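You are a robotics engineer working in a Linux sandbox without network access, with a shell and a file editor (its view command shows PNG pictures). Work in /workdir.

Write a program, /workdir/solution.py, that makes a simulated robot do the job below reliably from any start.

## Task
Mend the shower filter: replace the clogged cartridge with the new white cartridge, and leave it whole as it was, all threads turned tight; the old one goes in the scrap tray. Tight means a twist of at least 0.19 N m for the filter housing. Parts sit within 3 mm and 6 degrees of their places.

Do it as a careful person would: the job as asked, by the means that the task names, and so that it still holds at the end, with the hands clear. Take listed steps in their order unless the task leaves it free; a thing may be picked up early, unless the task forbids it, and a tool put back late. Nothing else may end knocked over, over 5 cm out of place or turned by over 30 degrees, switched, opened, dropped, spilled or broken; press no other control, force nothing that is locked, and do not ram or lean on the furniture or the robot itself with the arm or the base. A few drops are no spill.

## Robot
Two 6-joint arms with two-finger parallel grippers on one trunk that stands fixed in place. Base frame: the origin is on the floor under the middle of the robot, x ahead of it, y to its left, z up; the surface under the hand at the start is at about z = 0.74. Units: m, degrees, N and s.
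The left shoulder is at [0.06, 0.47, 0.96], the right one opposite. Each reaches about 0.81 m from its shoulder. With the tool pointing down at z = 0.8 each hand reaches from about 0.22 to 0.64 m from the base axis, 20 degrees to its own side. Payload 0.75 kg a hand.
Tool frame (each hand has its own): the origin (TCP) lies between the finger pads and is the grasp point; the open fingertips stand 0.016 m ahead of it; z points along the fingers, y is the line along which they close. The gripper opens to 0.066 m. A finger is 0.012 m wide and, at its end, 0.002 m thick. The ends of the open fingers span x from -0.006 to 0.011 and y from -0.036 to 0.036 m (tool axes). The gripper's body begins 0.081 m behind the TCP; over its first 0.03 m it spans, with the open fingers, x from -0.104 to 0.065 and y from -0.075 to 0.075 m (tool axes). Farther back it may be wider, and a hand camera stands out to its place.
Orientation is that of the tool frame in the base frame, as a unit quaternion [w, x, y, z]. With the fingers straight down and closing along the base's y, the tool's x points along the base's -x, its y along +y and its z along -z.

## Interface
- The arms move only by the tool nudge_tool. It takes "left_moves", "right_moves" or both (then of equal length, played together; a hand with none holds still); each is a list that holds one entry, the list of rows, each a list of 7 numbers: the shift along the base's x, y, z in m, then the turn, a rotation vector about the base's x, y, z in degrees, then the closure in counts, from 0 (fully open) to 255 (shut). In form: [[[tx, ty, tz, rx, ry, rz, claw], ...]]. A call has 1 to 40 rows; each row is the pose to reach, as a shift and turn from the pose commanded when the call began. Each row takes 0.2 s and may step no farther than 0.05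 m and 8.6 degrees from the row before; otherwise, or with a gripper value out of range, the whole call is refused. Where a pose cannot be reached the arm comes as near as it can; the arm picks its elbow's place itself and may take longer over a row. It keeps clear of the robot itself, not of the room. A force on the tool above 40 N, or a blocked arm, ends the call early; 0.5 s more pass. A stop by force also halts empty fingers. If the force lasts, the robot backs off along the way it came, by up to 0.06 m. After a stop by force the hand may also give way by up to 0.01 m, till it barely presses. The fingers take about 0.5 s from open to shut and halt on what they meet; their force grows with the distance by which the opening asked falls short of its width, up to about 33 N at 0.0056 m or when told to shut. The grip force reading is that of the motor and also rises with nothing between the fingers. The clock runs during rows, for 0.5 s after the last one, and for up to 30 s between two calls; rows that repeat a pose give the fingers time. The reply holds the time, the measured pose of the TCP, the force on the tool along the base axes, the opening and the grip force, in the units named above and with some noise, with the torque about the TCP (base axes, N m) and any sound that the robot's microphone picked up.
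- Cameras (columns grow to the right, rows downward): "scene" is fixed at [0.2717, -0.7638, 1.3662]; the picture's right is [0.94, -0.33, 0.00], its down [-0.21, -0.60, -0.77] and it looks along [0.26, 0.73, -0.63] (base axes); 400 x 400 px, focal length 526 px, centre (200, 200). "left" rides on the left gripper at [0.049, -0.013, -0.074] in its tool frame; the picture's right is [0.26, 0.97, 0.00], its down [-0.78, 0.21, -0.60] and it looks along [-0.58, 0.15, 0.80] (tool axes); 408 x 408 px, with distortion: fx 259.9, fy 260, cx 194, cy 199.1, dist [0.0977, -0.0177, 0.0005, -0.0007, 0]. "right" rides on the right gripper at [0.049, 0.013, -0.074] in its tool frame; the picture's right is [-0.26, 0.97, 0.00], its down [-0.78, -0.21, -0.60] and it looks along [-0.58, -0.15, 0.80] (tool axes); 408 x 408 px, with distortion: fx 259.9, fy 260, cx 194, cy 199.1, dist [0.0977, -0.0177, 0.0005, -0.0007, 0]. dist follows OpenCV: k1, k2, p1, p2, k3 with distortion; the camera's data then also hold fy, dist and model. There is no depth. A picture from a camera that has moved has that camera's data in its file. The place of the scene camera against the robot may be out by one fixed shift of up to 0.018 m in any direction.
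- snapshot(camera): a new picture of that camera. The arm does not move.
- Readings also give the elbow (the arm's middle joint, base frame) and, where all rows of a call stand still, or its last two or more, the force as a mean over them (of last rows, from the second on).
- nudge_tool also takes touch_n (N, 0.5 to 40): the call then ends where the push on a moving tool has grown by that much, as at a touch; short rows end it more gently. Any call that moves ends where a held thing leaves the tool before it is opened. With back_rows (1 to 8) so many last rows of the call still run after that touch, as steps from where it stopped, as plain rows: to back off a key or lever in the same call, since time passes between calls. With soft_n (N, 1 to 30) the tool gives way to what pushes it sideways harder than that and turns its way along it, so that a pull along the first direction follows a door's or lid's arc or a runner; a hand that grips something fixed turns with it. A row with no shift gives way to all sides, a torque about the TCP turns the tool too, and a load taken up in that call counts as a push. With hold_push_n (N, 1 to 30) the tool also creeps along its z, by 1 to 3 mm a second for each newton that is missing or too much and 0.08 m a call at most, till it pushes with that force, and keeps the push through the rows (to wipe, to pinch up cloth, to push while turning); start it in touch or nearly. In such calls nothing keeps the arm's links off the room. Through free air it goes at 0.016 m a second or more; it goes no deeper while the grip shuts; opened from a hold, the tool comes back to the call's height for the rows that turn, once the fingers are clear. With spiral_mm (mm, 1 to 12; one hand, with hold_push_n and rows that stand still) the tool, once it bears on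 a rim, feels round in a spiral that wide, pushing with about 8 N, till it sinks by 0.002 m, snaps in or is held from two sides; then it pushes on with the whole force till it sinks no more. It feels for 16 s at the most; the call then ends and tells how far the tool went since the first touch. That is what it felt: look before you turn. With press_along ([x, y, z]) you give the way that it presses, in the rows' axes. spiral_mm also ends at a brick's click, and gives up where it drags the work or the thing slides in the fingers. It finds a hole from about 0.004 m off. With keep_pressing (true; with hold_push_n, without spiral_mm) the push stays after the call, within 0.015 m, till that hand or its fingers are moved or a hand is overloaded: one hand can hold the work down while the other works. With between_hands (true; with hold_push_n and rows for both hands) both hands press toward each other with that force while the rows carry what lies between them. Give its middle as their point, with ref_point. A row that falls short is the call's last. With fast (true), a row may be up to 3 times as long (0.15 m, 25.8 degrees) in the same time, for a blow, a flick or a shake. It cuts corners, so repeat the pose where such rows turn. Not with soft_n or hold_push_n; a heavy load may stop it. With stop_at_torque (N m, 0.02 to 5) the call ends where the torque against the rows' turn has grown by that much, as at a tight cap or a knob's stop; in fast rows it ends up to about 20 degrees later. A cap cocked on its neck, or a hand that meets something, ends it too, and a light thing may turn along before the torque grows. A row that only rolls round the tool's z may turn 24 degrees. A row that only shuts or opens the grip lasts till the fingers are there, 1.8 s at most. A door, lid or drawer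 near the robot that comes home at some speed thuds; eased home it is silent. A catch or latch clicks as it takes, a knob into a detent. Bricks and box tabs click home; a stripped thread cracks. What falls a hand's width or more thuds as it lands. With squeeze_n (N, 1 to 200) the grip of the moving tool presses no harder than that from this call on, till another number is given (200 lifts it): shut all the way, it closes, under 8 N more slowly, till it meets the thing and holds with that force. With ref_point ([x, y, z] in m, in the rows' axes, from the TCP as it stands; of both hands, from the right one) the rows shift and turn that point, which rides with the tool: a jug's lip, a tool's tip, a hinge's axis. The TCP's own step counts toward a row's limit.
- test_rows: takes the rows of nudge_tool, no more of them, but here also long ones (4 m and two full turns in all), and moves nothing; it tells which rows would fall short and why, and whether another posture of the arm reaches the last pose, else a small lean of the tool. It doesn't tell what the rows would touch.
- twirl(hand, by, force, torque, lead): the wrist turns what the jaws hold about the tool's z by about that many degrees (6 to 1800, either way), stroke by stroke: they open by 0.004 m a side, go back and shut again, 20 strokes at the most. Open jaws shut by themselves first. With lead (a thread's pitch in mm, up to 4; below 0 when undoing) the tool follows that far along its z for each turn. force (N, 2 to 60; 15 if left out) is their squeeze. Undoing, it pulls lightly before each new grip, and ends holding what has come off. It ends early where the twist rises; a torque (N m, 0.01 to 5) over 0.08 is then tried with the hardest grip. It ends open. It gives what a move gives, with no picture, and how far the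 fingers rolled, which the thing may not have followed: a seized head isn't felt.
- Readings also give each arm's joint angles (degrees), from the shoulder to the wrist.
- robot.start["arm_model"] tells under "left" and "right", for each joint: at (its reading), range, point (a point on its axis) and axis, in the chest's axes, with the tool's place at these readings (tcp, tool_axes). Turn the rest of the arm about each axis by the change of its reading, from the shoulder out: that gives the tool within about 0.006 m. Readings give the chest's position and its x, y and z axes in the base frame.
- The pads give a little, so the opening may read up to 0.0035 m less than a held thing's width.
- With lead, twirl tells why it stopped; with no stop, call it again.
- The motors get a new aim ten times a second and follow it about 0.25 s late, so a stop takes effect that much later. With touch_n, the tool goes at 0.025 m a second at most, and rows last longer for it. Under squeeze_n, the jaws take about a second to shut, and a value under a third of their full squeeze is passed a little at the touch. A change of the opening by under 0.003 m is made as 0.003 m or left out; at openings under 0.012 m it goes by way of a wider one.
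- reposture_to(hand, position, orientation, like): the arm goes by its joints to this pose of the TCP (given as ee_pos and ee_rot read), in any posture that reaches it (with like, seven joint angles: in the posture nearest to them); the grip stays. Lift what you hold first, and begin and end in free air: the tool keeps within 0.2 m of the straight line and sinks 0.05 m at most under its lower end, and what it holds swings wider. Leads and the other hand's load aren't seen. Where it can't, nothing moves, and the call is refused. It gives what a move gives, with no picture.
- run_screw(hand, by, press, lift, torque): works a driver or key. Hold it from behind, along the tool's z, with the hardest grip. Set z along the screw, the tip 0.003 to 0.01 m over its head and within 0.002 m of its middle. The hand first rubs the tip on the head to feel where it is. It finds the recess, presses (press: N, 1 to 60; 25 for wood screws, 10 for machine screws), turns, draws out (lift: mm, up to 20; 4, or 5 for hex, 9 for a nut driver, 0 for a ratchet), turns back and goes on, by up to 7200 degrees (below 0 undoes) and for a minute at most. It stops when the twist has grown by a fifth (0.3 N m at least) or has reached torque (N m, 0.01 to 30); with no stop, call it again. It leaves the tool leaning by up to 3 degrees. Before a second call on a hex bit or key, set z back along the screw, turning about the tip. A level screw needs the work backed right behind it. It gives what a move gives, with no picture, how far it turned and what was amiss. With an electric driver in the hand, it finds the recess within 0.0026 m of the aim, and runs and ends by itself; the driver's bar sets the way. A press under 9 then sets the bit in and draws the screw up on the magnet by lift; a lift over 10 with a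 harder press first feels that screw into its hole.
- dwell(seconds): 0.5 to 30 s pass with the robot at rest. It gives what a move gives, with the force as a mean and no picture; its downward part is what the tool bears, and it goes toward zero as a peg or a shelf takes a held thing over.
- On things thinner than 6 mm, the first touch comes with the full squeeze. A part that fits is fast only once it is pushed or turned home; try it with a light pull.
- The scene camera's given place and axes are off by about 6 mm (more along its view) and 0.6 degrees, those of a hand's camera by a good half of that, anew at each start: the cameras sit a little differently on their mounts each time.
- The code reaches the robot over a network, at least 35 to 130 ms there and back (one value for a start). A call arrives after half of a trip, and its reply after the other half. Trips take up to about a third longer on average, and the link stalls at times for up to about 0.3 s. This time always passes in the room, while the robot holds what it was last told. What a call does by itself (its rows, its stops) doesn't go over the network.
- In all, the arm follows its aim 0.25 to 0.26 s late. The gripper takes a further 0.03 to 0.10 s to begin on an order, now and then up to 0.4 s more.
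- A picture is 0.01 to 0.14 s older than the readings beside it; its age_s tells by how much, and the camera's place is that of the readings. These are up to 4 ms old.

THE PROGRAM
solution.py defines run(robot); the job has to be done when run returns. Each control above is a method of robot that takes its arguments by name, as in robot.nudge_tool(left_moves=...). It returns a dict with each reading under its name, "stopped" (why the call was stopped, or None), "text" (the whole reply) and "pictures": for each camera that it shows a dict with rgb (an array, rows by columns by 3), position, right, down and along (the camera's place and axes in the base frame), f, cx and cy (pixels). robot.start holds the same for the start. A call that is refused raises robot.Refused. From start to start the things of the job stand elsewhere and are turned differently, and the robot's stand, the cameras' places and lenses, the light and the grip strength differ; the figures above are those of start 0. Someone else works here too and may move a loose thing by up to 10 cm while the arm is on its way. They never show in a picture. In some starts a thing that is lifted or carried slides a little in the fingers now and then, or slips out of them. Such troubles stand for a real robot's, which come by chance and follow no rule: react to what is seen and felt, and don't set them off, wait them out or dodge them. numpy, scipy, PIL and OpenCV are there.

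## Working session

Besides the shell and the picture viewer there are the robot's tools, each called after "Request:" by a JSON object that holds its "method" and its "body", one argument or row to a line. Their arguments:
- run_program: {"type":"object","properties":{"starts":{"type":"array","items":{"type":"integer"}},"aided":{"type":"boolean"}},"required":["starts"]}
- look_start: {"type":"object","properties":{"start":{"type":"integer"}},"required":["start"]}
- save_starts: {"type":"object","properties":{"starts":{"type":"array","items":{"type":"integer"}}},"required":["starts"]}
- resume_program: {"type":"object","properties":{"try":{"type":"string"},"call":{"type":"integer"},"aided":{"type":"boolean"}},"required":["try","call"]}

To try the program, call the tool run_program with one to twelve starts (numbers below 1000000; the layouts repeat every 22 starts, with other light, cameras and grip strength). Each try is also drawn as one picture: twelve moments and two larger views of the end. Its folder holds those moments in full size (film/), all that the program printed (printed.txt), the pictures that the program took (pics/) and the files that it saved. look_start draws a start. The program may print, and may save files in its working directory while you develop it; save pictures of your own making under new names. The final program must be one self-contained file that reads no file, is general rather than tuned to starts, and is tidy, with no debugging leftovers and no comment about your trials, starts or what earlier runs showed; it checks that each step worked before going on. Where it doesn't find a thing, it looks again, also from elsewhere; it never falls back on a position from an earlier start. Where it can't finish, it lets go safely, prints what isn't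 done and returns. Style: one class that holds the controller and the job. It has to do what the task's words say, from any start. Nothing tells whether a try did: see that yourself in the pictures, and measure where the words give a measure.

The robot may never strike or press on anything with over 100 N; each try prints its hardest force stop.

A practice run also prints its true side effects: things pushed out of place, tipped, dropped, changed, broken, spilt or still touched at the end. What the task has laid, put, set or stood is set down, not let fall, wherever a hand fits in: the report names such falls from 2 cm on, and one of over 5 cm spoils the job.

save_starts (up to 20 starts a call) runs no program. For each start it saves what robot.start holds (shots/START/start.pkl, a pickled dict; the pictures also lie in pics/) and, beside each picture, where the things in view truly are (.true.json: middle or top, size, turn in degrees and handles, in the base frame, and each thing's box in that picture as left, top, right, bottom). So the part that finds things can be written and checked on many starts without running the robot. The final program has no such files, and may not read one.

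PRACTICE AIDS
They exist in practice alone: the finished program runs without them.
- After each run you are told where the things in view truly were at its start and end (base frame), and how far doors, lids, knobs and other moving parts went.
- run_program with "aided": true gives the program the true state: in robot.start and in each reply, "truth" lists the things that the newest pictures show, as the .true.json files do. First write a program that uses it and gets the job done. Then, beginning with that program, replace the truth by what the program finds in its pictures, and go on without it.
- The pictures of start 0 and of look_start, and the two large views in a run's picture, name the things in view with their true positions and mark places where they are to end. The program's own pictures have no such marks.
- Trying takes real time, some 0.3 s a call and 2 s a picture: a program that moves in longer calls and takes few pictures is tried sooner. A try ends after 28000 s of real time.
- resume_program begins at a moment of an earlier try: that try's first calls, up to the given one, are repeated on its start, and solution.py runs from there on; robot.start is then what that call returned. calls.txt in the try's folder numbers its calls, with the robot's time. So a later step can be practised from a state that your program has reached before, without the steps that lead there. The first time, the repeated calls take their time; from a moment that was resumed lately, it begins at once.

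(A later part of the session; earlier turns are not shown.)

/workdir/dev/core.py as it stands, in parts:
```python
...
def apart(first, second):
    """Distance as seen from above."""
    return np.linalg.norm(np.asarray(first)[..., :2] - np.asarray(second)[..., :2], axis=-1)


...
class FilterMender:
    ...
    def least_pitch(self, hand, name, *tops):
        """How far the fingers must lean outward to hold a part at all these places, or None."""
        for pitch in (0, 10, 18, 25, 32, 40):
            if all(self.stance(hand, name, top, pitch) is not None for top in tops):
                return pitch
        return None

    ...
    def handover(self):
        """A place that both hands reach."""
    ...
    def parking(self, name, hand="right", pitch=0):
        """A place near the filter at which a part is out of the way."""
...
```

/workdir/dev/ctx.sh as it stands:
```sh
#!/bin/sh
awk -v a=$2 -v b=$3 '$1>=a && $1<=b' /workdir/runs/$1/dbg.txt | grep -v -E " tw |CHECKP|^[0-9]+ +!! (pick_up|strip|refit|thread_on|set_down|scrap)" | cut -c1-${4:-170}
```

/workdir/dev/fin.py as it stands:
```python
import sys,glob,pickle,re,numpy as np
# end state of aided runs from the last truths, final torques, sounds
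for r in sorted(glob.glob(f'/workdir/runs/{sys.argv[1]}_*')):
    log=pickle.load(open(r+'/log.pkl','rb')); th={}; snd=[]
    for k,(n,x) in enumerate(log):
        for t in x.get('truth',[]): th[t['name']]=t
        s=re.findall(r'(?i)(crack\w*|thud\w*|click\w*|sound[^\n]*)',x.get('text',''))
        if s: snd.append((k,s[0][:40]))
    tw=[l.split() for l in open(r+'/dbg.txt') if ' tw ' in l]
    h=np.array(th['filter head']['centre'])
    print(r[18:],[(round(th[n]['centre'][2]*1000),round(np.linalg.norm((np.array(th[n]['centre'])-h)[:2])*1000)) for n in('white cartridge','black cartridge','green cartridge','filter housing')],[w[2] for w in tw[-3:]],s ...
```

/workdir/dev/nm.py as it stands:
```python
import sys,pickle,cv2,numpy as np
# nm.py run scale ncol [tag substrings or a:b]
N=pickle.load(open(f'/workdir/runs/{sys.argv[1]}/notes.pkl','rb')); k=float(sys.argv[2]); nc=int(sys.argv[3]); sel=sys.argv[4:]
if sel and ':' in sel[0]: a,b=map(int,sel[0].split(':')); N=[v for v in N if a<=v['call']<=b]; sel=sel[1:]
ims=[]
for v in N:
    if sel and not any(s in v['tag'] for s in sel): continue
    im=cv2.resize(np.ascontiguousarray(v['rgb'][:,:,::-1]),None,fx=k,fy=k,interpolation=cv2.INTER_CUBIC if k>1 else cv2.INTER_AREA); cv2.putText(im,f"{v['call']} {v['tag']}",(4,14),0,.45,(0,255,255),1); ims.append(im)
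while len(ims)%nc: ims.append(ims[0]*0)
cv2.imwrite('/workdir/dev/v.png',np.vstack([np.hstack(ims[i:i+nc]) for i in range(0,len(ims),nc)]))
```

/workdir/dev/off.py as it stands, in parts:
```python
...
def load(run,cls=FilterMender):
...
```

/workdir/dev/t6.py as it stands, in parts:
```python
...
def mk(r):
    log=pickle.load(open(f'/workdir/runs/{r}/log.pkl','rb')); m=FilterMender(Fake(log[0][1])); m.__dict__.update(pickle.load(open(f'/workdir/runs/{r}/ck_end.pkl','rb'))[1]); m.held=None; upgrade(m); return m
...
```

Request:
{"method": "run_program", "body": {
  "starts": [69,70,73,74,75,76,77,78,79,80,81,82],
  "aided": true
}}

```text
start 69: the program ran to its end; ended at 1232 s after 941 calls; force stops 0; side effects: none; picture: runs/029_start69/film.png
truly, at the start (base frame, m): filter head middle [0.479, -0.065, 0.801], turned -144.0 degrees; white cartridge middle [0.429, -0.27, 0.752], turned -90.0 degrees; black cartridge middle [0.479, -0.065, 0.819], turned -144.0 degrees; green cartridge middle [0.479, -0.065, 0.844], turned -144.0 degrees; filter housing middle [0.479, -0.065, 0.821], turned -144.0 degrees; clogged cartridge middle [0.479, -0.065, 0.794], turned -144.0 degrees; scrap top [0.442, 0.216, 0.744], turned -109.0 degrees; scrap tray middle [0.442, 0.216, 0.751], turned -109.0 degrees; leaflet middle [0.708, -0.109, 0.873], turned -83.0 degrees
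truly, at the end (base frame, m): filter head middle [0.479, -0.067, 0.801], turned -146.0 degrees; white cartridge middle [0.479, -0.067, 0.794], turned 40.0 degrees; black cartridge middle [0.479, -0.067, 0.819], turned -173.0 degrees; green cartridge middle [0.479, -0.067, 0.844], turned 168.0 degrees; filter housing middle [0.479, -0.067, 0.821], turned 171.0 degrees; clogged cartridge middle [0.439, 0.217, 0.756], turned -155.0 degrees; scrap top [0.442, 0.216, 0.744], turned -109.0 degrees; scrap tray middle [0.442, 0.216, 0.751], turned -109.0 degrees
253 Setback: stopped in row 11 (right hand): the held thing left the tool; the commanded pose is now the measured one
941 The filter is mended.
calls 941 t 1232.4

start 70: the program ran to its end; ended at 1123 s after 816 calls; force stops 0; side effects: none; picture: runs/029_start70/film.png
truly, at the start (base frame, m): filter head middle [0.436, -0.195, 0.801], turned -95.0 degrees; white cartridge middle [0.454, -0.314, 0.752], turned -102.0 degrees; black cartridge middle [0.436, -0.195, 0.819], turned -95.0 degrees; green cartridge middle [0.436, -0.195, 0.844], turned -95.0 degrees; filter housing middle [0.436, -0.195, 0.821], turned -95.0 degrees; clogged cartridge middle [0.436, -0.195, 0.794], turned -95.0 degrees; scrap top [0.484, 0.211, 0.744], turned -70.0 degrees; scrap tray middle [0.484, 0.211, 0.751], turned -70.0 degrees
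truly, at the end (base frame, m): filter head middle [0.422, -0.201, 0.801], turned -84.0 degrees; white cartridge middle [0.423, -0.201, 0.794], turned -5.0 degrees; black cartridge middle [0.423, -0.2, 0.819], turned 138.0 degrees; green cartridge middle [0.423, -0.2, 0.844], turned -126.0 degrees; filter housing middle [0.422, -0.201, 0.821], turned -89.0 degrees; clogged cartridge middle [0.49, 0.212, 0.756], turned -70.0 degrees; scrap top [0.484, 0.211, 0.744], turned -70.0 degrees; scrap tray middle [0.484, 0.211, 0.751], turned -70.0 degrees
250 Setback: stopped in row 8 (right hand): the held thing left the tool; the commanded pose is now the measured one
816 The filter is mended.
calls 816 t 1122.7

start 73: the program ran to its end; ended at 1074 s after 787 calls; force stops 0; side effects: none; picture: runs/029_start73/film.png
truly, at the start (base frame, m): filter head middle [0.507, -0.285, 0.801], turned -95.0 degrees; white cartridge middle [0.415, -0.37, 0.752], turned -105.0 degrees; black cartridge middle [0.507, -0.285, 0.819], turned -95.0 degrees; green cartridge middle [0.507, -0.285, 0.844], turned -95.0 degrees; filter housing middle [0.507, -0.285, 0.821], turned -95.0 degrees; clogged cartridge middle [0.507, -0.285, 0.794], turned -95.0 degrees; scrap top [0.422, 0.06, 0.744], turned -58.0 degrees; scrap tray middle [0.422, 0.06, 0.751], turned -58.0 degrees
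truly, at the end (base frame, m): filter head middle [0.5, -0.289, 0.801], turned -92.0 degrees; white cartridge middle [0.5, -0.288, 0.794], turned 5.0 degrees; black cartridge middle [0.5, -0.289, 0.819], turned -100.0 degrees; green cartridge middle [0.5, -0.289, 0.844], turned -120.0 degrees; filter housing middle [0.5, -0.289, 0.821], turned 101.0 degrees; clogged cartridge middle [0.426, 0.056, 0.756], turned 89.0 degrees; scrap top [0.422, 0.06, 0.744], turned -58.0 degrees; scrap tray middle [0.422, 0.06, 0.751], turned -58.0 degrees
787 The filter is mended.
calls 787 t 1073.9

start 74: the program ran to its end; ended at 1056 s after 776 calls; force stops 0; side effects: none; picture: runs/029_start74/film.png
truly, at the start (base frame, m): filter head middle [0.377, -0.223, 0.801], turned -47.0 degrees; white cartridge middle [0.355, -0.388, 0.752], turned -86.0 degrees; black cartridge middle [0.377, -0.223, 0.819], turned -47.0 degrees; green cartridge middle [0.377, -0.223, 0.844], turned -47.0 degrees; filter housing middle [0.377, -0.223, 0.821], turned -47.0 degrees; clogged cartridge middle [0.377, -0.223, 0.794], turned -47.0 degrees; scrap top [0.382, 0.056, 0.744], turned -87.0 degrees; scrap tray middle [0.382, 0.056, 0.751], turned -87.0 degrees; leaflet middle [0.611, -0.193, 0.873], turned -89.0 degrees
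truly, at the end (base frame, m): filter head middle [0.372, -0.227, 0.801], turned -47.0 degrees; white cartridge middle [0.372, -0.227, 0.794], turned -51.0 degrees; black cartridge middle [0.372, -0.227, 0.819], turned -49.0 degrees; green cartridge middle [0.372, -0.227, 0.844], turned 155.0 degrees; filter housing middle [0.372, -0.227, 0.821], turned 14.0 degrees; clogged cartridge middle [0.381, 0.059, 0.756], turned 176.0 degrees; scrap top [0.382, 0.056, 0.744], turned -87.0 degrees; leaflet middle [0.611, -0.193, 0.873], turned -89.0 degrees; scrap tray middle [0.382, 0.056, 0.751], turned -87.0 degrees
776 The filter is mended.
calls 776 t 1055.9

start 75: the program ran to its end; ended at 1061 s after 794 calls; force stops 0; side effects: none; picture: runs/029_start75/film.png
truly, at the start (base frame, m): filter head middle [0.498, -0.203, 0.801], turned -110.0 degrees; white cartridge middle [0.417, -0.311, 0.752], turned -86.0 degrees; black cartridge middle [0.498, -0.203, 0.819], turned -110.0 degrees; green cartridge middle [0.498, -0.203, 0.844], turned -110.0 degrees; filter housing middle [0.498, -0.203, 0.821], turned -110.0 degrees; clogged cartridge middle [0.498, -0.203, 0.794], turned -110.0 degrees; scrap top [0.392, 0.138, 0.744], turned -105.0 degrees; scrap tray middle [0.392, 0.138, 0.751], turned -105.0 degrees; leaflet middle [0.691, -0.112, 0.873], turned -96.0 degrees
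truly, at the end (base frame, m): filter head middle [0.491, -0.207, 0.801], turned -109.0 degrees; white cartridge middle [0.492, -0.207, 0.794], turned -147.0 degrees; black cartridge middle [0.491, -0.207, 0.819], turned 47.0 degrees; green cartridge middle [0.491, -0.207, 0.844], turned -163.0 degrees; filter housing middle [0.491, -0.207, 0.821], turned -148.0 degrees; clogged cartridge middle [0.393, 0.136, 0.756], turned -76.0 degrees; scrap top [0.392, 0.138, 0.744], turned -105.0 degrees; scrap tray middle [0.392, 0.138, 0.751], turned -105.0 degrees
794 The filter is mended.
calls 794 t 1061.4

start 76: the program ran to its end; ended at 1118 s after 842 calls; force stops 0; side effects: none; picture: runs/029_start76/film.png
truly, at the start (base frame, m): filter head middle [0.542, -0.157, 0.801], turned -150.0 degrees; white cartridge middle [0.454, -0.357, 0.752], turned -78.0 degrees; black cartridge middle [0.542, -0.157, 0.819], turned -150.0 degrees; green cartridge middle [0.542, -0.157, 0.844], turned -150.0 degrees; filter housing middle [0.542, -0.157, 0.821], turned -150.0 degrees; clogged cartridge middle [0.542, -0.157, 0.794], turned -150.0 degrees; scrap top [0.374, 0.09, 0.744], turned -97.0 degrees; scrap tray middle [0.374, 0.09, 0.751], turned -97.0 degrees
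truly, at the end (base frame, m): filter head middle [0.541, -0.158, 0.801], turned -153.0 degrees; white cartridge middle [0.542, -0.158, 0.794], turned 54.0 degrees; black cartridge middle [0.541, -0.158, 0.819], turned 154.0 degrees; green cartridge middle [0.541, -0.158, 0.844], turned 164.0 degrees; filter housing middle [0.541, -0.158, 0.821], turned -115.0 degrees; clogged cartridge middle [0.489, -0.059, 0.752], turned -147.0 degrees; scrap top [0.374, 0.09, 0.744], turned -97.0 degrees; scrap tray middle [0.374, 0.09, 0.751], turned -97.0 degrees
390 Setback: the clogged part was not where it had been
392 Gave up scrapping the clogged cartridge: the right hand can't reach the clogged part.
842 Not done: scrapping the clogged cartridge.
calls 842 t 1118.3

start 77: the program ran to its end; ended at 1201 s after 917 calls; force stops 0; side effects: none; picture: runs/029_start77/film.png
truly, at the start (base frame, m): filter head middle [0.521, -0.103, 0.801], turned -52.0 degrees; white cartridge middle [0.484, -0.285, 0.752], turned -100.0 degrees; black cartridge middle [0.521, -0.103, 0.819], turned -52.0 degrees; green cartridge middle [0.521, -0.103, 0.844], turned -52.0 degrees; filter housing middle [0.521, -0.103, 0.821], turned -52.0 degrees; clogged cartridge middle [0.521, -0.103, 0.794], turned -52.0 degrees; scrap top [0.536, 0.272, 0.744], turned -124.0 degrees; scrap tray middle [0.536, 0.272, 0.751], turned -124.0 degrees
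truly, at the end (base frame, m): filter head middle [0.521, -0.105, 0.801], turned -53.0 degrees; white cartridge middle [0.521, -0.105, 0.794], turned 27.0 degrees; black cartridge middle [0.52, -0.106, 0.819], turned 166.0 degrees; green cartridge middle [0.52, -0.105, 0.844], turned -35.0 degrees; filter housing middle [0.521, -0.105, 0.821], turned -177.0 degrees; clogged cartridge middle [0.539, 0.271, 0.756], turned -14.0 degrees; scrap top [0.536, 0.272, 0.744], turned -124.0 degrees; scrap tray middle [0.536, 0.272, 0.751], turned -124.0 degrees
749 Setback: the housing part has moved by 0.007 m
917 The filter is mended.
calls 917 t 1201.0

start 78: the program ran to its end; ended at 1096 s after 857 calls; force stops 0; side effects: none; picture: runs/029_start78/film.png
truly, at the start (base frame, m): filter head middle [0.487, -0.096, 0.801], turned -134.0 degrees; white cartridge middle [0.467, -0.346, 0.752], turned -102.0 degrees; black cartridge middle [0.487, -0.096, 0.819], turned -134.0 degrees; green cartridge middle [0.487, -0.096, 0.844], turned -134.0 degrees; filter housing middle [0.487, -0.096, 0.821], turned -134.0 degrees; clogged cartridge middle [0.487, -0.096, 0.794], turned -134.0 degrees; scrap tray middle [0.467, 0.209, 0.751], turned -81.0 degrees
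truly, at the end (base frame, m): green cartridge middle [0.488, -0.097, 0.844], turned 144.0 degrees; filter housing middle [0.488, -0.097, 0.821], turned 137.0 degrees; clogged cartridge middle [0.471, 0.207, 0.756], turned -68.0 degrees; scrap top [0.467, 0.209, 0.744], turned -81.0 degrees; scrap tray middle [0.467, 0.209, 0.751], turned -81.0 degrees
857 The filter is mended.
calls 857 t 1096.3

start 79: the program ran to its end; ended at 1075 s after 787 calls; force stops 0; side effects: none; picture: runs/029_start79/film.png
truly, at the start (base frame, m): filter head middle [0.415, -0.182, 0.801], turned -78.0 degrees; white cartridge middle [0.445, -0.412, 0.752], turned -119.0 degrees; black cartridge middle [0.415, -0.182, 0.819], turned -78.0 degrees; green cartridge middle [0.415, -0.182, 0.844], turned -78.0 degrees; filter housing middle [0.415, -0.182, 0.821], turned -78.0 degrees; clogged cartridge middle [0.415, -0.182, 0.794], turned -78.0 degrees; scrap top [0.384, 0.032, 0.744], turned -67.0 degrees; scrap tray middle [0.384, 0.032, 0.751], turned -67.0 degrees; leaflet middle [0.731, -0.196, 0.873], turned -94.0 degrees
truly, at the end (base frame, m): filter head middle [0.411, -0.185, 0.801], turned -77.0 degrees; white cartridge middle [0.411, -0.186, 0.794], turned -98.0 degrees; black cartridge middle [0.411, -0.186, 0.819], turned -95.0 degrees; green cartridge middle [0.411, -0.186, 0.844], turned -114.0 degrees; filter housing middle [0.411, -0.185, 0.821], turned -53.0 degrees; clogged cartridge middle [0.387, 0.031, 0.756], turned -64.0 degrees; scrap top [0.384, 0.032, 0.744], turned -67.0 degrees; scrap tray middle [0.384, 0.032, 0.751], turned -67.0 degrees
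344 Setback: the clogged part was not where it had been
787 The filter is mended.
calls 787 t 1074.7

start 80: the program ran to its end; ended at 1171 s after 897 calls; force stops 0; side effects: none; picture: runs/029_start80/film.png
truly, at the start (base frame, m): filter head middle [0.481, -0.096, 0.801], turned -55.0 degrees; white cartridge middle [0.479, -0.367, 0.752], turned -109.0 degrees; black cartridge middle [0.481, -0.096, 0.819], turned -55.0 degrees; green cartridge middle [0.481, -0.096, 0.844], turned -55.0 degrees; filter housing middle [0.481, -0.096, 0.821], turned -55.0 degrees; clogged cartridge middle [0.481, -0.096, 0.794], turned -55.0 degrees; scrap top [0.41, 0.099, 0.744], turned -109.0 degrees; scrap tray middle [0.41, 0.099, 0.751], turned -109.0 degrees
truly, at the end (base frame, m): filter head middle [0.48, -0.096, 0.801], turned -55.0 degrees; white cartridge middle [0.479, -0.097, 0.794], turned -59.0 degrees; black cartridge middle [0.48, -0.096, 0.819], turned -19.0 degrees; green cartridge middle [0.479, -0.097, 0.844], turned -86.0 degrees; filter housing middle [0.48, -0.096, 0.821], turned 11.0 degrees; clogged cartridge middle [0.417, 0.092, 0.756], turned -43.0 degrees; scrap top [0.41, 0.099, 0.744], turned -109.0 degrees; scrap tray middle [0.41, 0.099, 0.751], turned -109.0 degrees
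323 Setback: stopped in row 7 (right hand): the held thing left the tool; the commanded pose is now the measured one
897 The filter is mended.
calls 897 t 1171.1

start 81: the program ran to its end; ended at 1230 s after 953 calls; force stops 0; side effects: none; picture: runs/029_start81/film.png
truly, at the start (base frame, m): filter head middle [0.542, -0.193, 0.801], turned -59.0 degrees; white cartridge middle [0.494, -0.317, 0.752], turned -82.0 degrees; black cartridge middle [0.542, -0.193, 0.819], turned -59.0 degrees; green cartridge middle [0.542, -0.193, 0.844], turned -59.0 degrees; filter housing middle [0.542, -0.193, 0.821], turned -59.0 degrees; clogged cartridge middle [0.542, -0.193, 0.794], turned -59.0 degrees; scrap top [0.405, 0.109, 0.744], turned -62.0 degrees; scrap tray middle [0.405, 0.109, 0.751], turned -62.0 degrees; leaflet middle [0.742, -0.093, 0.873], turned -86.0 degrees
truly, at the end (base frame, m): filter head middle [0.54, -0.197, 0.801], turned -61.0 degrees; white cartridge middle [0.54, -0.197, 0.794], turned -54.0 degrees; black cartridge middle [0.54, -0.198, 0.819], turned -46.0 degrees; green cartridge middle [0.54, -0.197, 0.844], turned -45.0 degrees; filter housing middle [0.54, -0.197, 0.821], turned 12.0 degrees; clogged cartridge middle [0.412, 0.102, 0.756], turned -49.0 degrees; scrap top [0.405, 0.108, 0.744], turned -62.0 degrees; scrap tray middle [0.405, 0.108, 0.751], turned -62.0 degrees
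309 Setback: stopped in row 13 (right hand): the held thing left the tool; the commanded pose is now the measured one
534 Setback: the black part was not where it had been
953 The filter is mended.
calls 953 t 1230.3

start 82: the program ran to its end; ended at 1014 s after 783 calls; force stops 0; side effects: none; picture: runs/029_start82/film.png
truly, at the start (base frame, m): filter head middle [0.455, -0.182, 0.801], turned -66.0 degrees; white cartridge middle [0.463, -0.426, 0.752], turned -72.0 degrees; black cartridge middle [0.455, -0.182, 0.819], turned -66.0 degrees; green cartridge middle [0.455, -0.182, 0.844], turned -66.0 degrees; filter housing middle [0.455, -0.182, 0.821], turned -66.0 degrees; clogged cartridge middle [0.455, -0.182, 0.794], turned -66.0 degrees; scrap top [0.534, 0.123, 0.744], turned -106.0 degrees; scrap tray middle [0.534, 0.123, 0.751], turned -106.0 degrees
truly, at the end (base frame, m): filter head middle [0.451, -0.184, 0.801], turned -67.0 degrees; white cartridge middle [0.451, -0.184, 0.794], turned -46.0 degrees; filter housing middle [0.451, -0.184, 0.821], turned -1.0 degrees; clogged cartridge middle [0.541, 0.12, 0.756], turned -51.0 degrees; scrap top [0.534, 0.123, 0.744], turned -106.0 degrees; scrap tray middle [0.534, 0.123, 0.751], turned -106.0 degrees
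783 The filter is mended.
calls 783 t 1013.9
```

```bash
cd /workdir/dev && python fin.py 022 | grep -v '\[\]'; for s in 027_start52 027_start53 027_start42; do grep ' tw ' /workdir/runs/$s/dbg.txt | tail -12 | cut -c1-170; echo; done; ./ctx.sh 029_start76 345 400 190; python nm.py 029_start76 0.75 5 372:392
```

```text
start42 [(752, 143), (752, 229), (752, 132), (791, 133)] ['-0.20', '-0.15', '-0.16'] [(358, 'thud')]
816     tw 0.02 Tz -0.02 yaw -101 Fz 19.5 push 27 [-2.   1.1 -2.6] head [ 371 -226  801] y-44 t0 | housing [ 371 -226  822] y89 t0
848     tw 0.03 Tz 0.01 yaw 168 Fz 20.7 push 22 [-0.3 -0.  -0.4] head [ 370 -226  801] y-44 t0 | housing [ 370 -226  822] y77 t0
849     tw 0.04 Tz -0.03 yaw 156 Fz 22.6 push 22 [-0.3 -0.1 -0.5] head [ 370 -226  801] y-44 t0 | housing [ 370 -226  822] y66 t0
850     tw 0.06 Tz 0.02 yaw 144 Fz 20.8 push 21 [-0.4 -0.3 -0.5] head [ 370 -226  801] y-44 t0 | housing [ 370 -226  822] y54 t0
851     tw 0.06 Tz 0.03 yaw 132 Fz 20.0 push 21 [-0.5 -0.6 -0.7] head [ 370 -226  801] y-44 t0 | housing [ 370 -226  821] y42 t0
852     tw 0.16 Tz 0.14 yaw 120 Fz 19.5 push 21 [-0.6 -0.8 -0.8] head [ 370 -226  801] y-44 t0 | housing [ 370 -226  821] y30 t0
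853     tw 0.26 Tz 0.21 yaw 116 Fz 19.6 push 21 [-0.6 -0.7 -0.8] head [ 370 -226  801] y-44 t0 | housing [ 370 -226  821] y27 t0
854     tw 0.27 Tz 0.23 yaw 112 Fz 19.1 push 21 [-0.6 -0.8 -0.8] head [ 370 -226  801] y-44 t0 | housing [ 370 -226  821] y23 t0
855     tw 0.35 Tz 0.29 yaw 108 Fz 20.2 push 21 [-0.7 -0.7 -0.9] head [ 370 -226  801] y-44 t0 | housing [ 370 -226  821] y19 t0
856     tw 0.36 Tz 0.31 yaw 104 Fz 18.4 push 21 [-0.8 -0.7 -0.9] head [ 370 -226  801] y-44 t0 | housing [ 370 -226  821] y16 t0
857     tw 0.36 Tz 0.3 yaw 100 Fz 21.3 push 22 [-0.8 -0.7 -0.9] head [ 370 -226  801] y-44 t0 | housing [ 370 -226  821] y12 t0
858     tw 0.80 Tz 0.71 yaw 96 Fz 20.2 push 21 [-0.9 -0.7 -0.9] head [ 370 -226  801] y-45 t0 | housing [ 370 -226  821] y10 t0

771     tw 0.05 Tz 0.03 yaw 160 Fz 17.8 push 17 [ 0.3 -0.8 -0.3] head [ 493 -206  801] y-109 t0 | housing [ 493 -206  822] y-98 t0
772     tw 0.07 Tz 0.02 yaw 148 Fz 17.8 push 18 [ 0.1 -1.1 -0.4] head [ 493 -206  801] y-109 t0 | housing [ 493 -206  822] y-110 t0
773     tw 0.07 Tz 0.04 yaw 136 Fz 17.3 push 18 [-0.2 -1.2 -0.4] head [ 493 -206  801] y-109 t0 | housing [ 493 -206  822] y-122 t0
774     tw 0.06 Tz 0.02 yaw 124 Fz 17.9 push 18 [-0.4 -1.4 -0.6] head [ 493 -206  801] y-109 t0 | housing [ 493 -206  821] y-134 t0
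775     tw 0.23 Tz 0.19 yaw 112 Fz 17.6 push 18 [-0.7 -1.7 -0.7] head [ 493 -206  801] y-110 t0 | housing [ 493 -206  821] y-145 t0
776     tw 0.27 Tz 0.2 yaw 108 Fz 19.2 push 18 [-0.7 -1.7 -0.8] head [ 493 -206  801] y-110 t0 | housing [ 493 -206  821] y-149 t0
777     tw 0.31 Tz 0.28 yaw 104 Fz 19.7 push 18 [-1.  -1.9 -0.9] head [ 493 -206  801] y-110 t0 | housing [ 493 -206  821] y-153 t0
778     tw 0.43 Tz 0.38 yaw 100 Fz 16.1 push 17 [-1.1 -1.9 -0.9] head [ 493 -206  801] y-110 t0 | housing [ 493 -206  821] y-156 t0
779     tw 0.38 Tz 0.31 yaw 96 Fz 17.2 push 18 [-1.3 -1.9 -0.9] head [ 493 -206  801] y-110 t0 | housing [ 493 -206  821] y-160 t0
780     tw 0.43 Tz 0.38 yaw 92 Fz 18.0 push 19 [-1.3 -1.9 -1. ] head [ 493 -206  801] y-110 t0 | housing [ 493 -206  821] y-164 t0
781     tw 0.30 Tz 0.25 yaw 88 Fz 16.7 push 19 [-1.7 -1.9 -2.5] head [ 493 -206  801] y-110 t0 | housing [ 493 -206  821] y-166 t0
782     tw 0.36 Tz 0.33 yaw 84 Fz 14.6 push 19 [-1.8 -2.3 -4.1] head [ 493 -206  801] y-110 t0 | housing [ 493 -206  821] y-166 t0

752     tw 0.05 Tz 0.02 yaw -91 Fz 18.0 push 25 [-0.9  0.5 -3.3] head [ 502 -207  801] y-110 t0 | housing [ 502 -207  822] y-34 t0
753     tw 0.10 Tz 0.03 yaw -103 Fz 20.0 push 26 [-1.   0.6 -3.3] head [ 502 -208  801] y-110 t0 | housing [ 501 -208  822] y-45 t0
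754     tw 0.10 Tz 0.07 yaw -109 Fz 19.2 push 26 [-1.   0.6 -3.4] head [ 501 -208  801] y-110 t0 | housing [ 501 -208  822] y-52 t0
787     tw 0.10 Tz 0.06 yaw 159 Fz 19.9 push 20 [ 0.1 -0.2 -0.5] head [ 501 -208  801] y-110 t0 | housing [ 501 -208  822] y-63 t0
788     tw 0.08 Tz 0.08 yaw 147 Fz 19.1 push 20 [ 0.2  0.1 -0.8] head [ 501 -208  801] y-110 t0 | housing [ 501 -208  822] y-75 t0
789     tw 0.11 Tz 0.08 yaw 135 Fz 19.8 push 20 [ 0.2  0.1 -0.9] head [ 501 -208  801] y-110 t0 | housing [ 501 -208  821] y-87 t0
790     tw 0.29 Tz 0.27 yaw 123 Fz 17.4 push 20 [ 0.1  0.1 -0.9] head [ 501 -208  801] y-110 t0 | housing [ 501 -208  821] y-98 t0
791     tw 0.36 Tz 0.31 yaw 119 Fz 18.9 push 21 [ 0.1  0.1 -1. ] head [ 501 -208  801] y-110 t0 | housing [ 501 -208  821] y-102 t0
792     tw 0.41 Tz 0.37 yaw 115 Fz 20.1 push 22 [ 0.1  0.  -1. ] head [ 500 -208  801] y-110 t0 | housing [ 500 -208  821] y-106 t0
793     tw 0.45 Tz 0.41 yaw 111 Fz 19.2 push 22 [ 0.1  0.  -1.1] head [ 500 -208  801] y-110 t0 | housing [ 500 -208  821] y-109 t0
794     tw 0.45 Tz 0.39 yaw 107 Fz 20.8 push 22 [ 0.1  0.  -1.1] head [ 500 -208  801] y-110 t0 | housing [ 500 -208  821] y-113 t0
795     tw 0.79 Tz 0.69 yaw 103 Fz 19.9 push 22 [ 0.   0.  -1.1] head [ 500 -208  801] y-110 t0 | housing [ 500 -208  821] y-115 t0

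348      spot clogged 1 [ 487.5 -181.4  807.9] [0.64 0.6 ] err [-3.5 -3.4  0.9]
348    close_on right clogged [ 487.5 -181.4  805.9]
349     lower right 0.806 0.027
351      = False tcp [ 486.7 -180.7  804.2] err [-0.8  0.7 -1.7] F [-1.0, 0.4, 2.6] w 0.066 0.1 
355     = None tcp [ 488.6 -181.1  805.5] err [-0.   0.   0.1] F [-1.0, -1.2, -1.6] w 0.0462 32.4 clogged cartridge [ 493 -178  795] y-149 t0
355    = None tcp [ 488.6 -181.1  805.5] err [-0.   0.   0.1] F [-1.0, -1.2, -1.6] w 0.0462 32.4 clogged cartridge [ 493 -178  795] y-149 t0
355   lift right
356    = None tcp [ 489.6 -181.   917.8] err [1.1 0.2 1. ] F [2.5, 1.6, -5.3] w 0.0462 32.9 clogged cartridge [ 493 -177  908] y-148 t1
356  set_down right [520.    0.  764.1]
358   touch_down right [520.    0.  764.1]
359    lower right 0.732
366     = True tcp [523.8   4.5 762.5] err [ 3.8  4.5 10.4] F [-7.3, -7.6, 8.4] w 0.0462 32.5 clogged cartridge [527   8 753] y-147 t1
366    release right
372      spot clogged 1 [524.8   5.9 765.1] [1.08 0.85] err [-3.2 -3.1  0.1]
372 scrap
375  find_tray
375  pick_up left clogged [381.1  87.8 769. ]
375   take left clogged -44.951 25
378      spot clogged 1 None [0 0] 
378    search left clogged [524.8   5.9 765.1]
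390       spot clogged 4 [495.4 -60.  767.7] [1.01 0.78] err [ 6.4 -1.   2.7]
390    !! take InterruptedError the clogged part was not where it had been
390 PRINT Setback: the clogged part was not where it had been
390 recover
390 scrap
392  pick_up right clogged [520.    0.  764.1]
392 PRINT Gave up scrapping the clogged cartridge: the right hand can't reach the clogged part.
396 refit
396  thread_on white
396   gauge rod 1
```

View /workdir/dev/v.png

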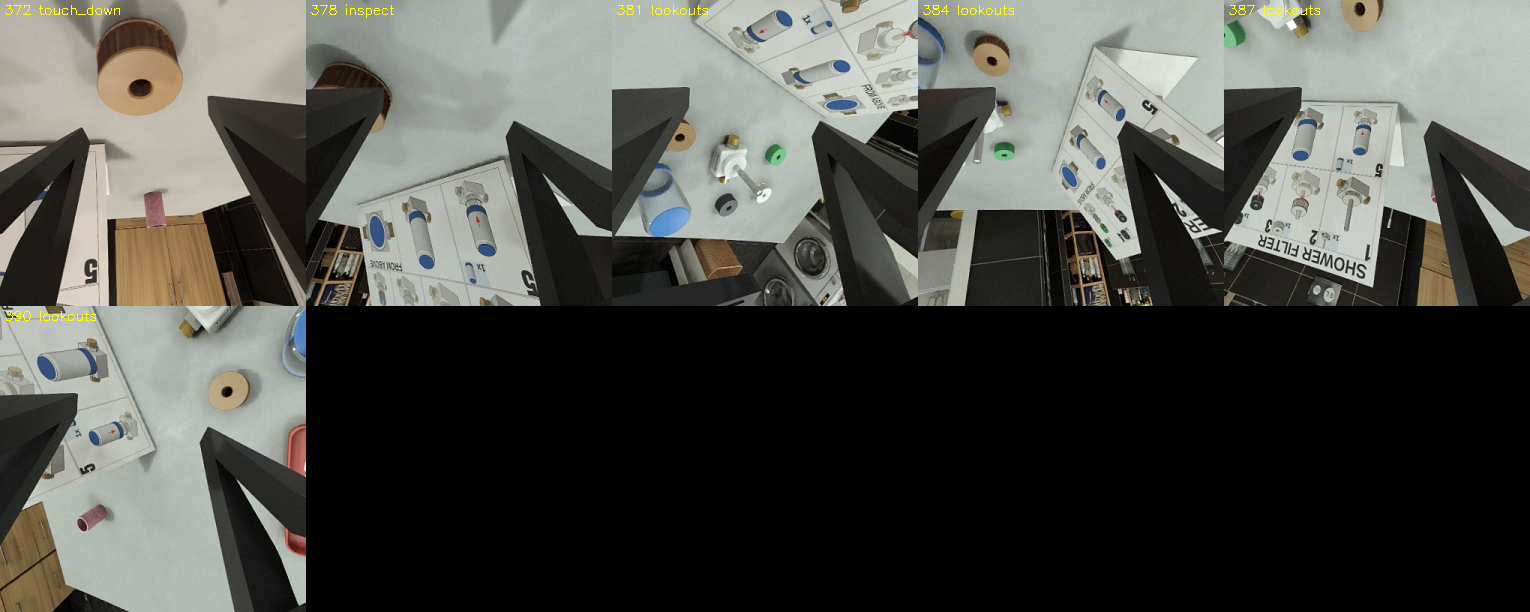

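```bash
cd /workdir/dev && cat shoves.py; ls /workdir/runs/029_start76; cat harness.py | head -70
```

```text
import pickle,glob,sys,numpy as np
for r in sorted(sum([glob.glob(f'/workdir/runs/{a}_*') for a in sys.argv[1:]],[])):
    try: log=pickle.load(open(r+'/log.pkl','rb'))
    except Exception: continue
    last={}
    for k,(n,x) in enumerate(log):
        if 'left_ee_pos' in x: cur=x
        for t in x.get('truth',[]):
            if 'centre' not in t: continue
            c=np.array(t['centre'])
            if t['name'] in last:
                k0,c0=last[t['name']]
                d=np.linalg.norm(c-c0)
                near=any(y.get(h+'_grip_width',.066)<.062 and min(np.linalg.norm((y[h+'_ee_pos']-q)[:2]) for q in (c,c0))<.04 for _,y in log[k0:k+1] for h in('left','right'))
                if d>0.012 and not near: print(r[14:],t['name'],k0,k,c0,c,round(d,3),t['tilt'],'L',cur['left_ee_pos'],'R',cur['right_ee_pos'])
            last[t['name']]=(k,c)
calls.txt
ck_0.pkl
ck_268.pkl
ck_372.pkl
ck_390.pkl
ck_396.pkl
ck_459.pkl
ck_518.pkl
ck_572.pkl
ck_60.pkl
ck_633.pkl
ck_672.pkl
ck_713.pkl
ck_758.pkl
ck_803.pkl
ck_end.pkl
dbg.txt
film
film.png
log.pkl
notes.pkl
pics
printed.txt
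solution.py
import pickle, numpy as np, time, traceback
np.set_printoptions(precision=4,suppress=True,linewidth=200)
class Spy:
    def __init__(s,robot,base=0):
        s._r=robot; s.start=robot.start; s.Refused=robot.Refused; s.log=[('start',robot.start)]; s.truth={}; s._upd(robot.start); s.base=base; s.notes=[]
    def _upd(s,r):
        for t in r.get('truth',[]): s.truth[t['name']]=t
    def __getattr__(s,n):
        def f(**kw):
            r=getattr(s._r,n)(**kw); r['_kw']=kw; s.log.append((n,r)); s._upd(r)
            ex=[l for l in r['text'].split('\n') if not l.startswith(('left_','right_','chest','t:','taken','stops so far')) and 'joints allow' not in l]
            if ex: s.pr('   >>',n,ex)
            return r
        return f
    def n(s): return len(s.log)-1+s.base
    def pr(s,*a):
        with open('dbg.txt','a') as f: print(s.n(),*a,file=f)
    def ts(s,*keys):
        o=[]
        for k in keys:
            for n,t in s.truth.items():
                if k in n and 'centre' in t: o.append(f"{k} {(np.array(t['centre'])*1000).round().astype(int)} y{t['yaw']:.0f} t{t['tilt']}")
        return ' | '.join(o)
    def tr(s,*keys): s.pr('    ',s.ts(*keys))
    def ck(s,m,label,**extra):
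        pickle.dump((s.n(),{k:v for k,v in m.__dict__.items() if k not in('robot','fatal') and not callable(v)},s.truth,extra),open(f'ck_{label}.pkl','wb')); s.pr('CHECKPOINT',label)
    def save(s): pickle.dump(s.log,open('log.pkl','wb')); pickle.dump(s.notes,open('notes.pkl','wb'))
def upgrade(m):
    if 'room' in m.__dict__:
        p,r=m.__dict__.pop('room'); m.spots,m.spot_costs=p,2*np.maximum(.08-r,0)
    m.__dict__.setdefault('unscrewed',0.); m.__dict__.setdefault('dropped',None)
def resume(cls,robot,run,label):
    n,state,truth,extra=pickle.load(open(f'/workdir/runs/{run}/ck_{label}.pkl','rb'))
    spy=Spy(robot,n); spy.truth={**truth,**spy.truth}; m=cls.__new__(cls); m.__dict__.update(state); m.robot=spy; upgrade(m); m.fatal=RuntimeError,ValueError,robot.Refused
    return spy,m,extra
def show(m,h,tag='',*keys):
    from core import rotvec,attitude,DEG
    p,R=m.pose(h); a=m.aim[h]; r=m.reading
    m.robot.pr(tag,h[0],'aim',(a[:3]*1000).round(1),int(a[3]),'err',((p-a[:3])*1000).round(1),(rotvec(R@attitude(a[3],a[4:]).T)/DEG).round(1),'F',r[h+'_contact_force'],'Tz',r[h+'_ft_torque'][2],'w',r[h+'_grip_width'],m.robot.ts(*keys))
def snap(m,h,tag):
    v=m.look(h); v['truth']=dict(m.robot.truth); v['tag']=tag; v['pose']=m.pose(h); v['cal']=(m.mount[h].copy(),m.offsets[h].copy()); v['call']=m.robot.n(); v['width']=m.reading[h+'_grip_width']
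    m.robot.notes.append({k:x for k,x in v.items() if k!='soft'}); return v
```

```bash
cd /workdir/dev && python shoves.py 020 021 022 027 028 029 | cut -c1-200 | awk '{$1=$1};1'
```

```text
020_start26 clogged cartridge 328 329 [ 0.43 -0.002 0.752] [ 0.512 -0.008 0.752] 0.082 0 L [0.4306, -0.0369, 0.8015] R [0.3641, -0.4238, 1.0378]
020_start26 scrap tray 410 411 [0.484 0.211 0.751] [0.549 0.132 0.751] 0.102 0 L [0.4354, 0.2022, 0.7805] R [0.3656, -0.4251, 1.0434]
020_start30 filter housing 330 331 [ 0.265 -0.147 0.791] [ 0.262 -0.16 0.791] 0.013 0 L [0.271, -0.0846, 0.8373] R [0.3629, -0.4313, 1.0334]
020_start32 scrap tray 412 413 [0.374 0.097 0.751] [0.356 0.202 0.751] 0.107 0 L [0.2466, 0.1297, 0.7608] R [0.363, -0.4174, 1.0433]
020_start32 scrap tray 510 511 [0.356 0.202 0.751] [0.353 0.215 0.751] 0.013 0 L [0.3206, 0.2024, 0.8754] R [0.3641, -0.4176, 1.0419]
020_start35 clogged cartridge 388 389 [ 0.279 -0.018 0.752] [ 0.291 -0.022 0.752] 0.013 0 L [0.2722, 0.0161, 0.7613] R [0.3584, -0.4177, 1.0423]
021_start23 filter housing 576 577 [ 0.512 -0.467 0.791] [ 0.536 -0.455 0.791] 0.027 0 L [0.3295, 0.3306, 1.0257] R [0.5106, -0.4686, 0.897]
021_start23 filter housing 577 578 [ 0.536 -0.455 0.791] [ 0.578 -0.434 0.791] 0.047 0 L [0.3295, 0.3306, 1.0257] R [0.5097, -0.4685, 0.8969]
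021_start29 white cartridge 381 382 [ 0.415 -0.37 0.752] [ 0.419 -0.346 0.752] 0.024 0 L [0.3285, 0.3298, 1.026] R [0.4157, -0.3723, 0.815]
021_start29 white cartridge 382 383 [ 0.419 -0.346 0.752] [ 0.426 -0.305 0.752] 0.042 0 L [0.3285, 0.3298, 1.026] R [0.4152, -0.3715, 0.8147]
021_start32 black cartridge 577 578 [ 0.552 -0.406 0.752] [ 0.579 -0.453 0.752] 0.054 0 L [0.3288, 0.3307, 1.0256] R [0.5505, -0.4087, 0.8175]
021_start32 divider 670 670 [ 0.54 -0.28 0.314] [ 0.54 -0.325 0.314] 0.045 0 L [0.3288, 0.3307, 1.0255] R [0.5513, -0.2975, 0.7628]
021_start37 white cartridge 415 416 [ 0.494 -0.317 0.752] [ 0.493 -0.375 0.753] 0.058 0 L [0.3286, 0.3304, 1.0263] R [0.4957, -0.3172, 0.8187]
021_start37 white cartridge 416 417 [ 0.493 -0.375 0.753] [ 0.493 -0.396 0.752] 0.021 0 L [0.3286, 0.3304, 1.0263] R [0.4964, -0.3173, 0.8184]
021_start38 clogged cartridge 682 683 [0.415 0.038 0.752] [0.381 0.084 0.752] 0.057 0 L [0.4106, 0.0522, 0.8136] R [0.3588, -0.421, 1.0266]
021_start38 clogged cartridge 683 684 [0.381 0.084 0.752] [0.356 0.117 0.752] 0.041 0 L [0.4112, 0.0511, 0.8157] R [0.3588, -0.421, 1.0265]
022_start42 clogged cartridge 357 358 [0.247 0.2 0.42 ] [0.158 0.214 0.012] 0.418 180 L [0.5362, 0.1454, 0.8715] R [0.3582, -0.4204, 1.0265]
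022_start44 white cartridge 349 350 [ 0.483 -0.344 0.752] [ 0.43 -0.399 0.752] 0.076 0 L [0.329, 0.3307, 1.0252] R [0.5606, -0.3132, 0.8083]
022_start46 black cartridge 445 446 [ 0.484 -0.417 0.752] [ 0.475 -0.358 0.753] 0.06 0 L [0.3288, 0.3307, 1.0256] R [0.4829, -0.4177, 0.8208]
022_start46 black cartridge 446 447 [ 0.475 -0.358 0.753] [ 0.47 -0.329 0.752] 0.029 0 L [0.3288, 0.3307, 1.0256] R [0.4838, -0.4171, 0.8207]
022_start49 white cartridge 378 379 [ 0.369 -0.389 0.752] [ 0.316 -0.384 0.752] 0.053 0 L [0.3288, 0.3311, 1.0266] R [0.3664, -0.3888, 0.8151]
022_start50 green cartridge 485 486 [ 0.441 -0.163 0.752] [ 0.46 -0.116 0.752] 0.051 0 L [0.3295, 0.3305, 1.0259] R [0.4413, -0.1592, 0.8196]
027_start41 black cartridge 478 479 [ 0.43 -0.409 0.752] [ 0.483 -0.379 0.752] 0.061 0 L [0.3288, 0.3307, 1.0253] R [0.4303, -0.4115, 0.8179]
027_start54 green cartridge 570 571 [ 0.551 -0.298 0.752] [ 0.511 -0.329 0.752] 0.051 0 L [0.329, 0.3306, 1.0259] R [0.5514, -0.2985, 0.819]
027_start58 white cartridge 445 446 [ 0.478 -0.368 0.752] [ 0.531 -0.382 0.752] 0.055 0 L [0.3287, 0.3307, 1.0266] R [0.4781, -0.3663, 0.7663]
027_start60 white cartridge 884 885 [ 0.438 -0.398 0.752] [ 0.347 -0.403 0.753] 0.091 0 L [0.3288, 0.3307, 1.0254] R [0.4371, -0.4002, 0.8171]
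028_start62 clogged cartridge 340 341 [0.446 0.012 0.752] [0.392 0.039 0.752] 0.06 0 L [0.4278, 0.0102, 0.8104] R [0.36, -0.4198, 1.0282]
028_start62 clogged cartridge 341 342 [0.392 0.039 0.752] [0.381 0.044 0.752] 0.012 0 L [0.4287, 0.0082, 0.816] R [0.36, -0.4198, 1.0281]
029_start76 clogged cartridge 375 376 [0.528 0.009 0.752] [ 0.489 -0.059 0.752] 0.078 0 L [0.4977, 0.0308, 0.7958] R [0.3599, -0.4188, 1.0284]
029_start79 clogged cartridge 329 330 [ 0.278 -0.019 0.752] [ 0.269 -0.077 0.752] 0.059 0 L [0.2781, -0.0151, 0.804] R [0.3595, -0.4205, 1.0282]
029_start81 black cartridge 519 520 [ 0.569 -0.395 0.752] [ 0.624 -0.385 0.753] 0.056 0 L [0.3287, 0.3307, 1.0261] R [0.5716, -0.3962, 0.8221]
029_start81 black cartridge 520 521 [ 0.624 -0.385 0.753] [ 0.657 -0.38 0.752] 0.033 0 L [0.3287, 0.3307, 1.0261] R [0.5714, -0.3962, 0.8206]
```

```bash
cd /workdir/dev && cat > box.py <<'EOF'
from t6 import *
import re, copy, collections
def states(prefixes):
    for r in sorted(sum([glob.glob(f'/workdir/runs/{p}_*') for p in prefixes],[])):
        run=r[14:]; L=open(r+'/dbg.txt').read().split('\n'); done=set()
        for l in L:
            w=l.split()
            if len(w)>1 and w[1] in('scrap','thread_on'):
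                name='clogged' if w[1]=='scrap' else w[2]
                if name in done: continue
                done.add(name); m=mk(run); m.__dict__.update(pickle.load(open(f'{r}/ck_{w[0]}.pkl','rb'))[1]); yield run,name,m
def shoves(m,name,rng,n):
    p=m.tops[name].copy(); k=0
    for _ in range(n*20):
        a=rng.uniform(0,2*np.pi); q=p+rng.uniform(.05,.1)*np.array([np.cos(a),np.sin(a),0]); path=np.linspace(p,q,10)
        if any(apart(path,t).min()<SHAPES[name].width/2+(.04 if o=='rod' else SHAPES[o].width/2)+.005 for o,t in m.tops.items() if o!=name): continue
        if apart(m.spots,q).min()>.02: continue
        yield q; k+=1
        if k==n: break
def ok(m,name):
    t=m.tops[name]
    if name=='clogged':
        if m.least_pitch('left',name,t) is not None: return 'direct' if m.least_pitch('left',name,t,m.tray) is not None else 'FAIL tray'
        h=m.handover()
        return 'FAIL hand' if h is None else 'FAIL' if m.least_pitch('right',name,t,h) is None else 'relay'
    p=m.least_pitch('right',name,t)
    if p is None: return 'FAIL'
    if p==0: return 'direct'
    try: g=m.parking(name,'right',p)
    except RuntimeError: return 'FAIL park'
    return 'relay' if m.least_pitch('right',name,g)==0 else 'FAIL park2'
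if __name__=='__main__':
    rng=np.random.default_rng(0); C=collections.defaultdict(collections.Counter)
    for run,name,m in states(sys.argv[1:]):
        p=m.tops[name].copy()
        for q in list(shoves(m,name,rng,8)):
            m.tops[name]=q; r=ok(m,name); C[name][r]+=1
            if 'FAIL' in r: print(run,name,r,(q*1000).round(),round(apart(q,m.shoulder['right']),2),{o:round(apart(t,q)*1000) for o,t in m.tops.items() if o!=name and apart(t,q)<.13},round(apart(m.leaflet,q).min(),2))
    for k,c in C.items(): print(k,dict(c))
EOF
time python box.py 028 029 | tail -70
```

```text
028_start67 white FAIL park2 [ 684. -242.  764.] 0.66 {} 0.09
028_start67 white FAIL [ 560. -266.  764.] 0.54 {'rod': 72, 'green': 75} 0.21
028_start67 white FAIL [ 611. -344.  764.] 0.57 {'rod': 73} 0.16
028_start67 white FAIL park2 [ 652. -364.  764.] 0.6 {'rod': 116} 0.13
028_start67 white FAIL park2 [ 720. -300.  764.] 0.68 {} 0.05
028_start67 white FAIL park2 [ 675. -336.  764.] 0.63 {} 0.1
028_start67 black FAIL [ 553. -543.  766.] 0.5 {'housing': 74} 0.32
028_start67 green FAIL [ 534. -260.  766.] 0.52 {'white': 75, 'rod': 75, 'black': 75} 0.24
028_start67 green FAIL [ 547. -260.  766.] 0.53 {'white': 77, 'rod': 77, 'black': 77} 0.23
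028_start68 white FAIL [ 448. -260.  764.] 0.44 {'housing': 78, 'rod': 95} 0.2
028_start68 white FAIL [ 442. -258.  764.] 0.44 {'housing': 73, 'rod': 99} 0.21
028_start70 white FAIL [ 480. -267.  766.] 0.47 {'rod': 92, 'green': 60} 0.14
028_start70 white FAIL [ 484. -269.  766.] 0.47 {'rod': 96, 'green': 58} 0.13
028_start70 white FAIL [ 505. -296.  766.] 0.48 {'housing': 99, 'rod': 130, 'green': 64} 0.12
028_start70 black FAIL [ 354. -220.  767.] 0.39 {'white': 74, 'rod': 74} 0.27
028_start70 green FAIL [ 579. -295.  767.] 0.55 {'housing': 78} 0.05
028_start70 green FAIL [ 584. -295.  767.] 0.55 {'housing': 78} 0.05
028_start70 green FAIL [ 487. -272.  767.] 0.47 {'housing': 129, 'white': 100, 'rod': 100, 'black': 100} 0.13
028_start72 white FAIL [ 477. -367.  762.] 0.43 {'housing': 96, 'rod': 91, 'black': 56} 0.16
029_start69 white FAIL [ 373. -197.  763.] 0.42 {'housing': 76, 'rod': 96} 0.23
029_start69 green FAIL [ 445. -169.  763.] 0.49 {'white': 71, 'rod': 71, 'black': 71} 0.16
029_start70 white FAIL [ 503. -314.  767.] 0.47 {'housing': 87, 'green': 76} 0.13
029_start70 white FAIL [ 475. -247.  767.] 0.47 {'rod': 74, 'green': 54} 0.14
029_start70 green FAIL [ 499. -180.  769.] 0.53 {'white': 81, 'rod': 81, 'black': 81} 0.14
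029_start70 green FAIL [ 595. -291.  769.] 0.56 {'housing': 84} 0.04
029_start70 green FAIL [ 465. -273.  769.] 0.45 {'white': 92, 'rod': 92, 'black': 92} 0.15
029_start73 black FAIL [ 425. -256.  769.] 0.42 {'housing': 96, 'white': 81, 'rod': 81} 0.18
029_start73 green FAIL [ 543. -359.  769.] 0.5 {'white': 88, 'rod': 88, 'black': 88} 0.06
029_start73 green FAIL [ 512. -360.  769.] 0.47 {'white': 80, 'rod': 80, 'black': 80} 0.09
029_start74 white FAIL [ 328. -304.  763.] 0.32 {'rod': 97, 'green': 62, 'black': 114} 0.18
029_start74 black FAIL [ 411. -272.  765.] 0.4 {'white': 72, 'rod': 72} 0.1
029_start74 black FAIL [ 433. -244.  765.] 0.44 {'white': 72, 'rod': 72} 0.07
029_start74 black FAIL [ 439. -269.  765.] 0.43 {'white': 90, 'rod': 90} 0.07
029_start74 green FAIL [ 321. -268.  766.] 0.33 {'white': 71, 'rod': 71, 'black': 71} 0.19
029_start75 white FAIL [ 438. -240.  763.] 0.44 {'housing': 100, 'rod': 70} 0.14
029_start75 green FAIL [ 535. -287.  764.] 0.51 {'white': 100, 'rod': 100, 'black': 100} 0.04
029_start76 clogged FAIL [509. -80. 765.] 0.59 {'housing': 110, 'rod': 103} 0.13
029_start76 clogged FAIL [489. -85. 765.] 0.58 {'housing': 91, 'rod': 96} 0.15
029_start76 clogged FAIL [491. -46. 765.] 0.6 {'housing': 100} 0.14
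029_start76 white FAIL [ 462. -277.  765.] 0.45 {'rod': 99, 'green': 95, 'black': 74} 0.22
029_start76 black FAIL [ 440. -232.  766.] 0.45 {'white': 71, 'rod': 71} 0.23
029_start76 green FAIL [ 528. -254.  767.] 0.52 {'white': 84, 'rod': 84, 'black': 84} 0.15
029_start77 clogged FAIL [471. -74. 761.] 0.57 {'rod': 76} 0.19
029_start77 white FAIL [ 501. -210.  761.] 0.51 {'rod': 79} 0.12
029_start77 white FAIL [ 512. -197.  761.] 0.53 {'rod': 77} 0.12
029_start77 white FAIL [ 576. -267.  761.] 0.55 {'black': 99} 0.03
029_start77 white FAIL [ 421. -251.  761.] 0.42 {'housing': 76, 'rod': 109, 'green': 119} 0.19
029_start77 green FAIL [ 396. -276.  763.] 0.39 {'housing': 67} 0.21
029_start78 white FAIL [ 444. -282.  763.] 0.43 {'housing': 86, 'green': 94, 'black': 128} 0.23
029_start78 white FAIL [ 448. -265.  763.] 0.44 {'housing': 82, 'green': 82} 0.23
029_start78 white FAIL [ 412. -281.  763.] 0.4 {'housing': 60, 'green': 121} 0.26
029_start78 green FAIL [ 461. -197.  763.] 0.49 {'housing': 102, 'white': 79, 'rod': 79, 'black': 79} 0.21
029_start78 green FAIL [ 468. -182.  763.] 0.5 {'housing': 115, 'white': 69, 'rod': 69, 'black': 69} 0.2
029_start78 green FAIL [ 462. -199.  763.] 0.48 {'housing': 102, 'white': 82, 'rod': 82, 'black': 82} 0.21
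029_start79 black FAIL [ 386. -260.  769.] 0.39 {'housing': 121, 'white': 82, 'rod': 82, 'green': 52} 0.24
029_start79 green FAIL [ 426. -279.  769.] 0.41 {'housing': 77, 'white': 96, 'rod': 96, 'black': 96} 0.2
029_start80 clogged FAIL [529. -70. 763.] 0.62 {'rod': 110} 0.1
029_start80 clogged FAIL [598. -20. 763.] 0.7 {} 0.05
029_start80 clogged FAIL [500. -81. 763.] 0.59 {'rod': 79} 0.13
029_start81 clogged FAIL [ 430. -139.  765.] 0.5 {'rod': 78} 0.22
029_start81 clogged FAIL [ 366. -169.  765.] 0.43 {'housing': 103, 'rod': 121} 0.29
029_start81 white FAIL [ 438. -324.  764.] 0.41 {'housing': 86, 'green': 81} 0.22
029_start81 white FAIL [ 430. -321.  764.] 0.4 {'housing': 78, 'green': 82} 0.23
029_start82 black FAIL [ 404. -133.  768.] 0.48 {'white': 77, 'rod': 77} 0.26
029_start82 black FAIL [ 393. -164.  768.] 0.45 {'white': 70, 'rod': 70} 0.28
clogged {'direct': 175, 'relay': 5, 'FAIL': 12}
white {'direct': 122, 'relay': 30, 'FAIL': 34, 'FAIL park2': 6}
black {'direct': 159, 'FAIL': 15, 'relay': 18}
green {'direct': 112, 'relay': 55, 'FAIL': 25}
housing {'direct': 170, 'relay': 22}
real	0m19.079s
user	0m18.683s
sys	0m0.376s
```

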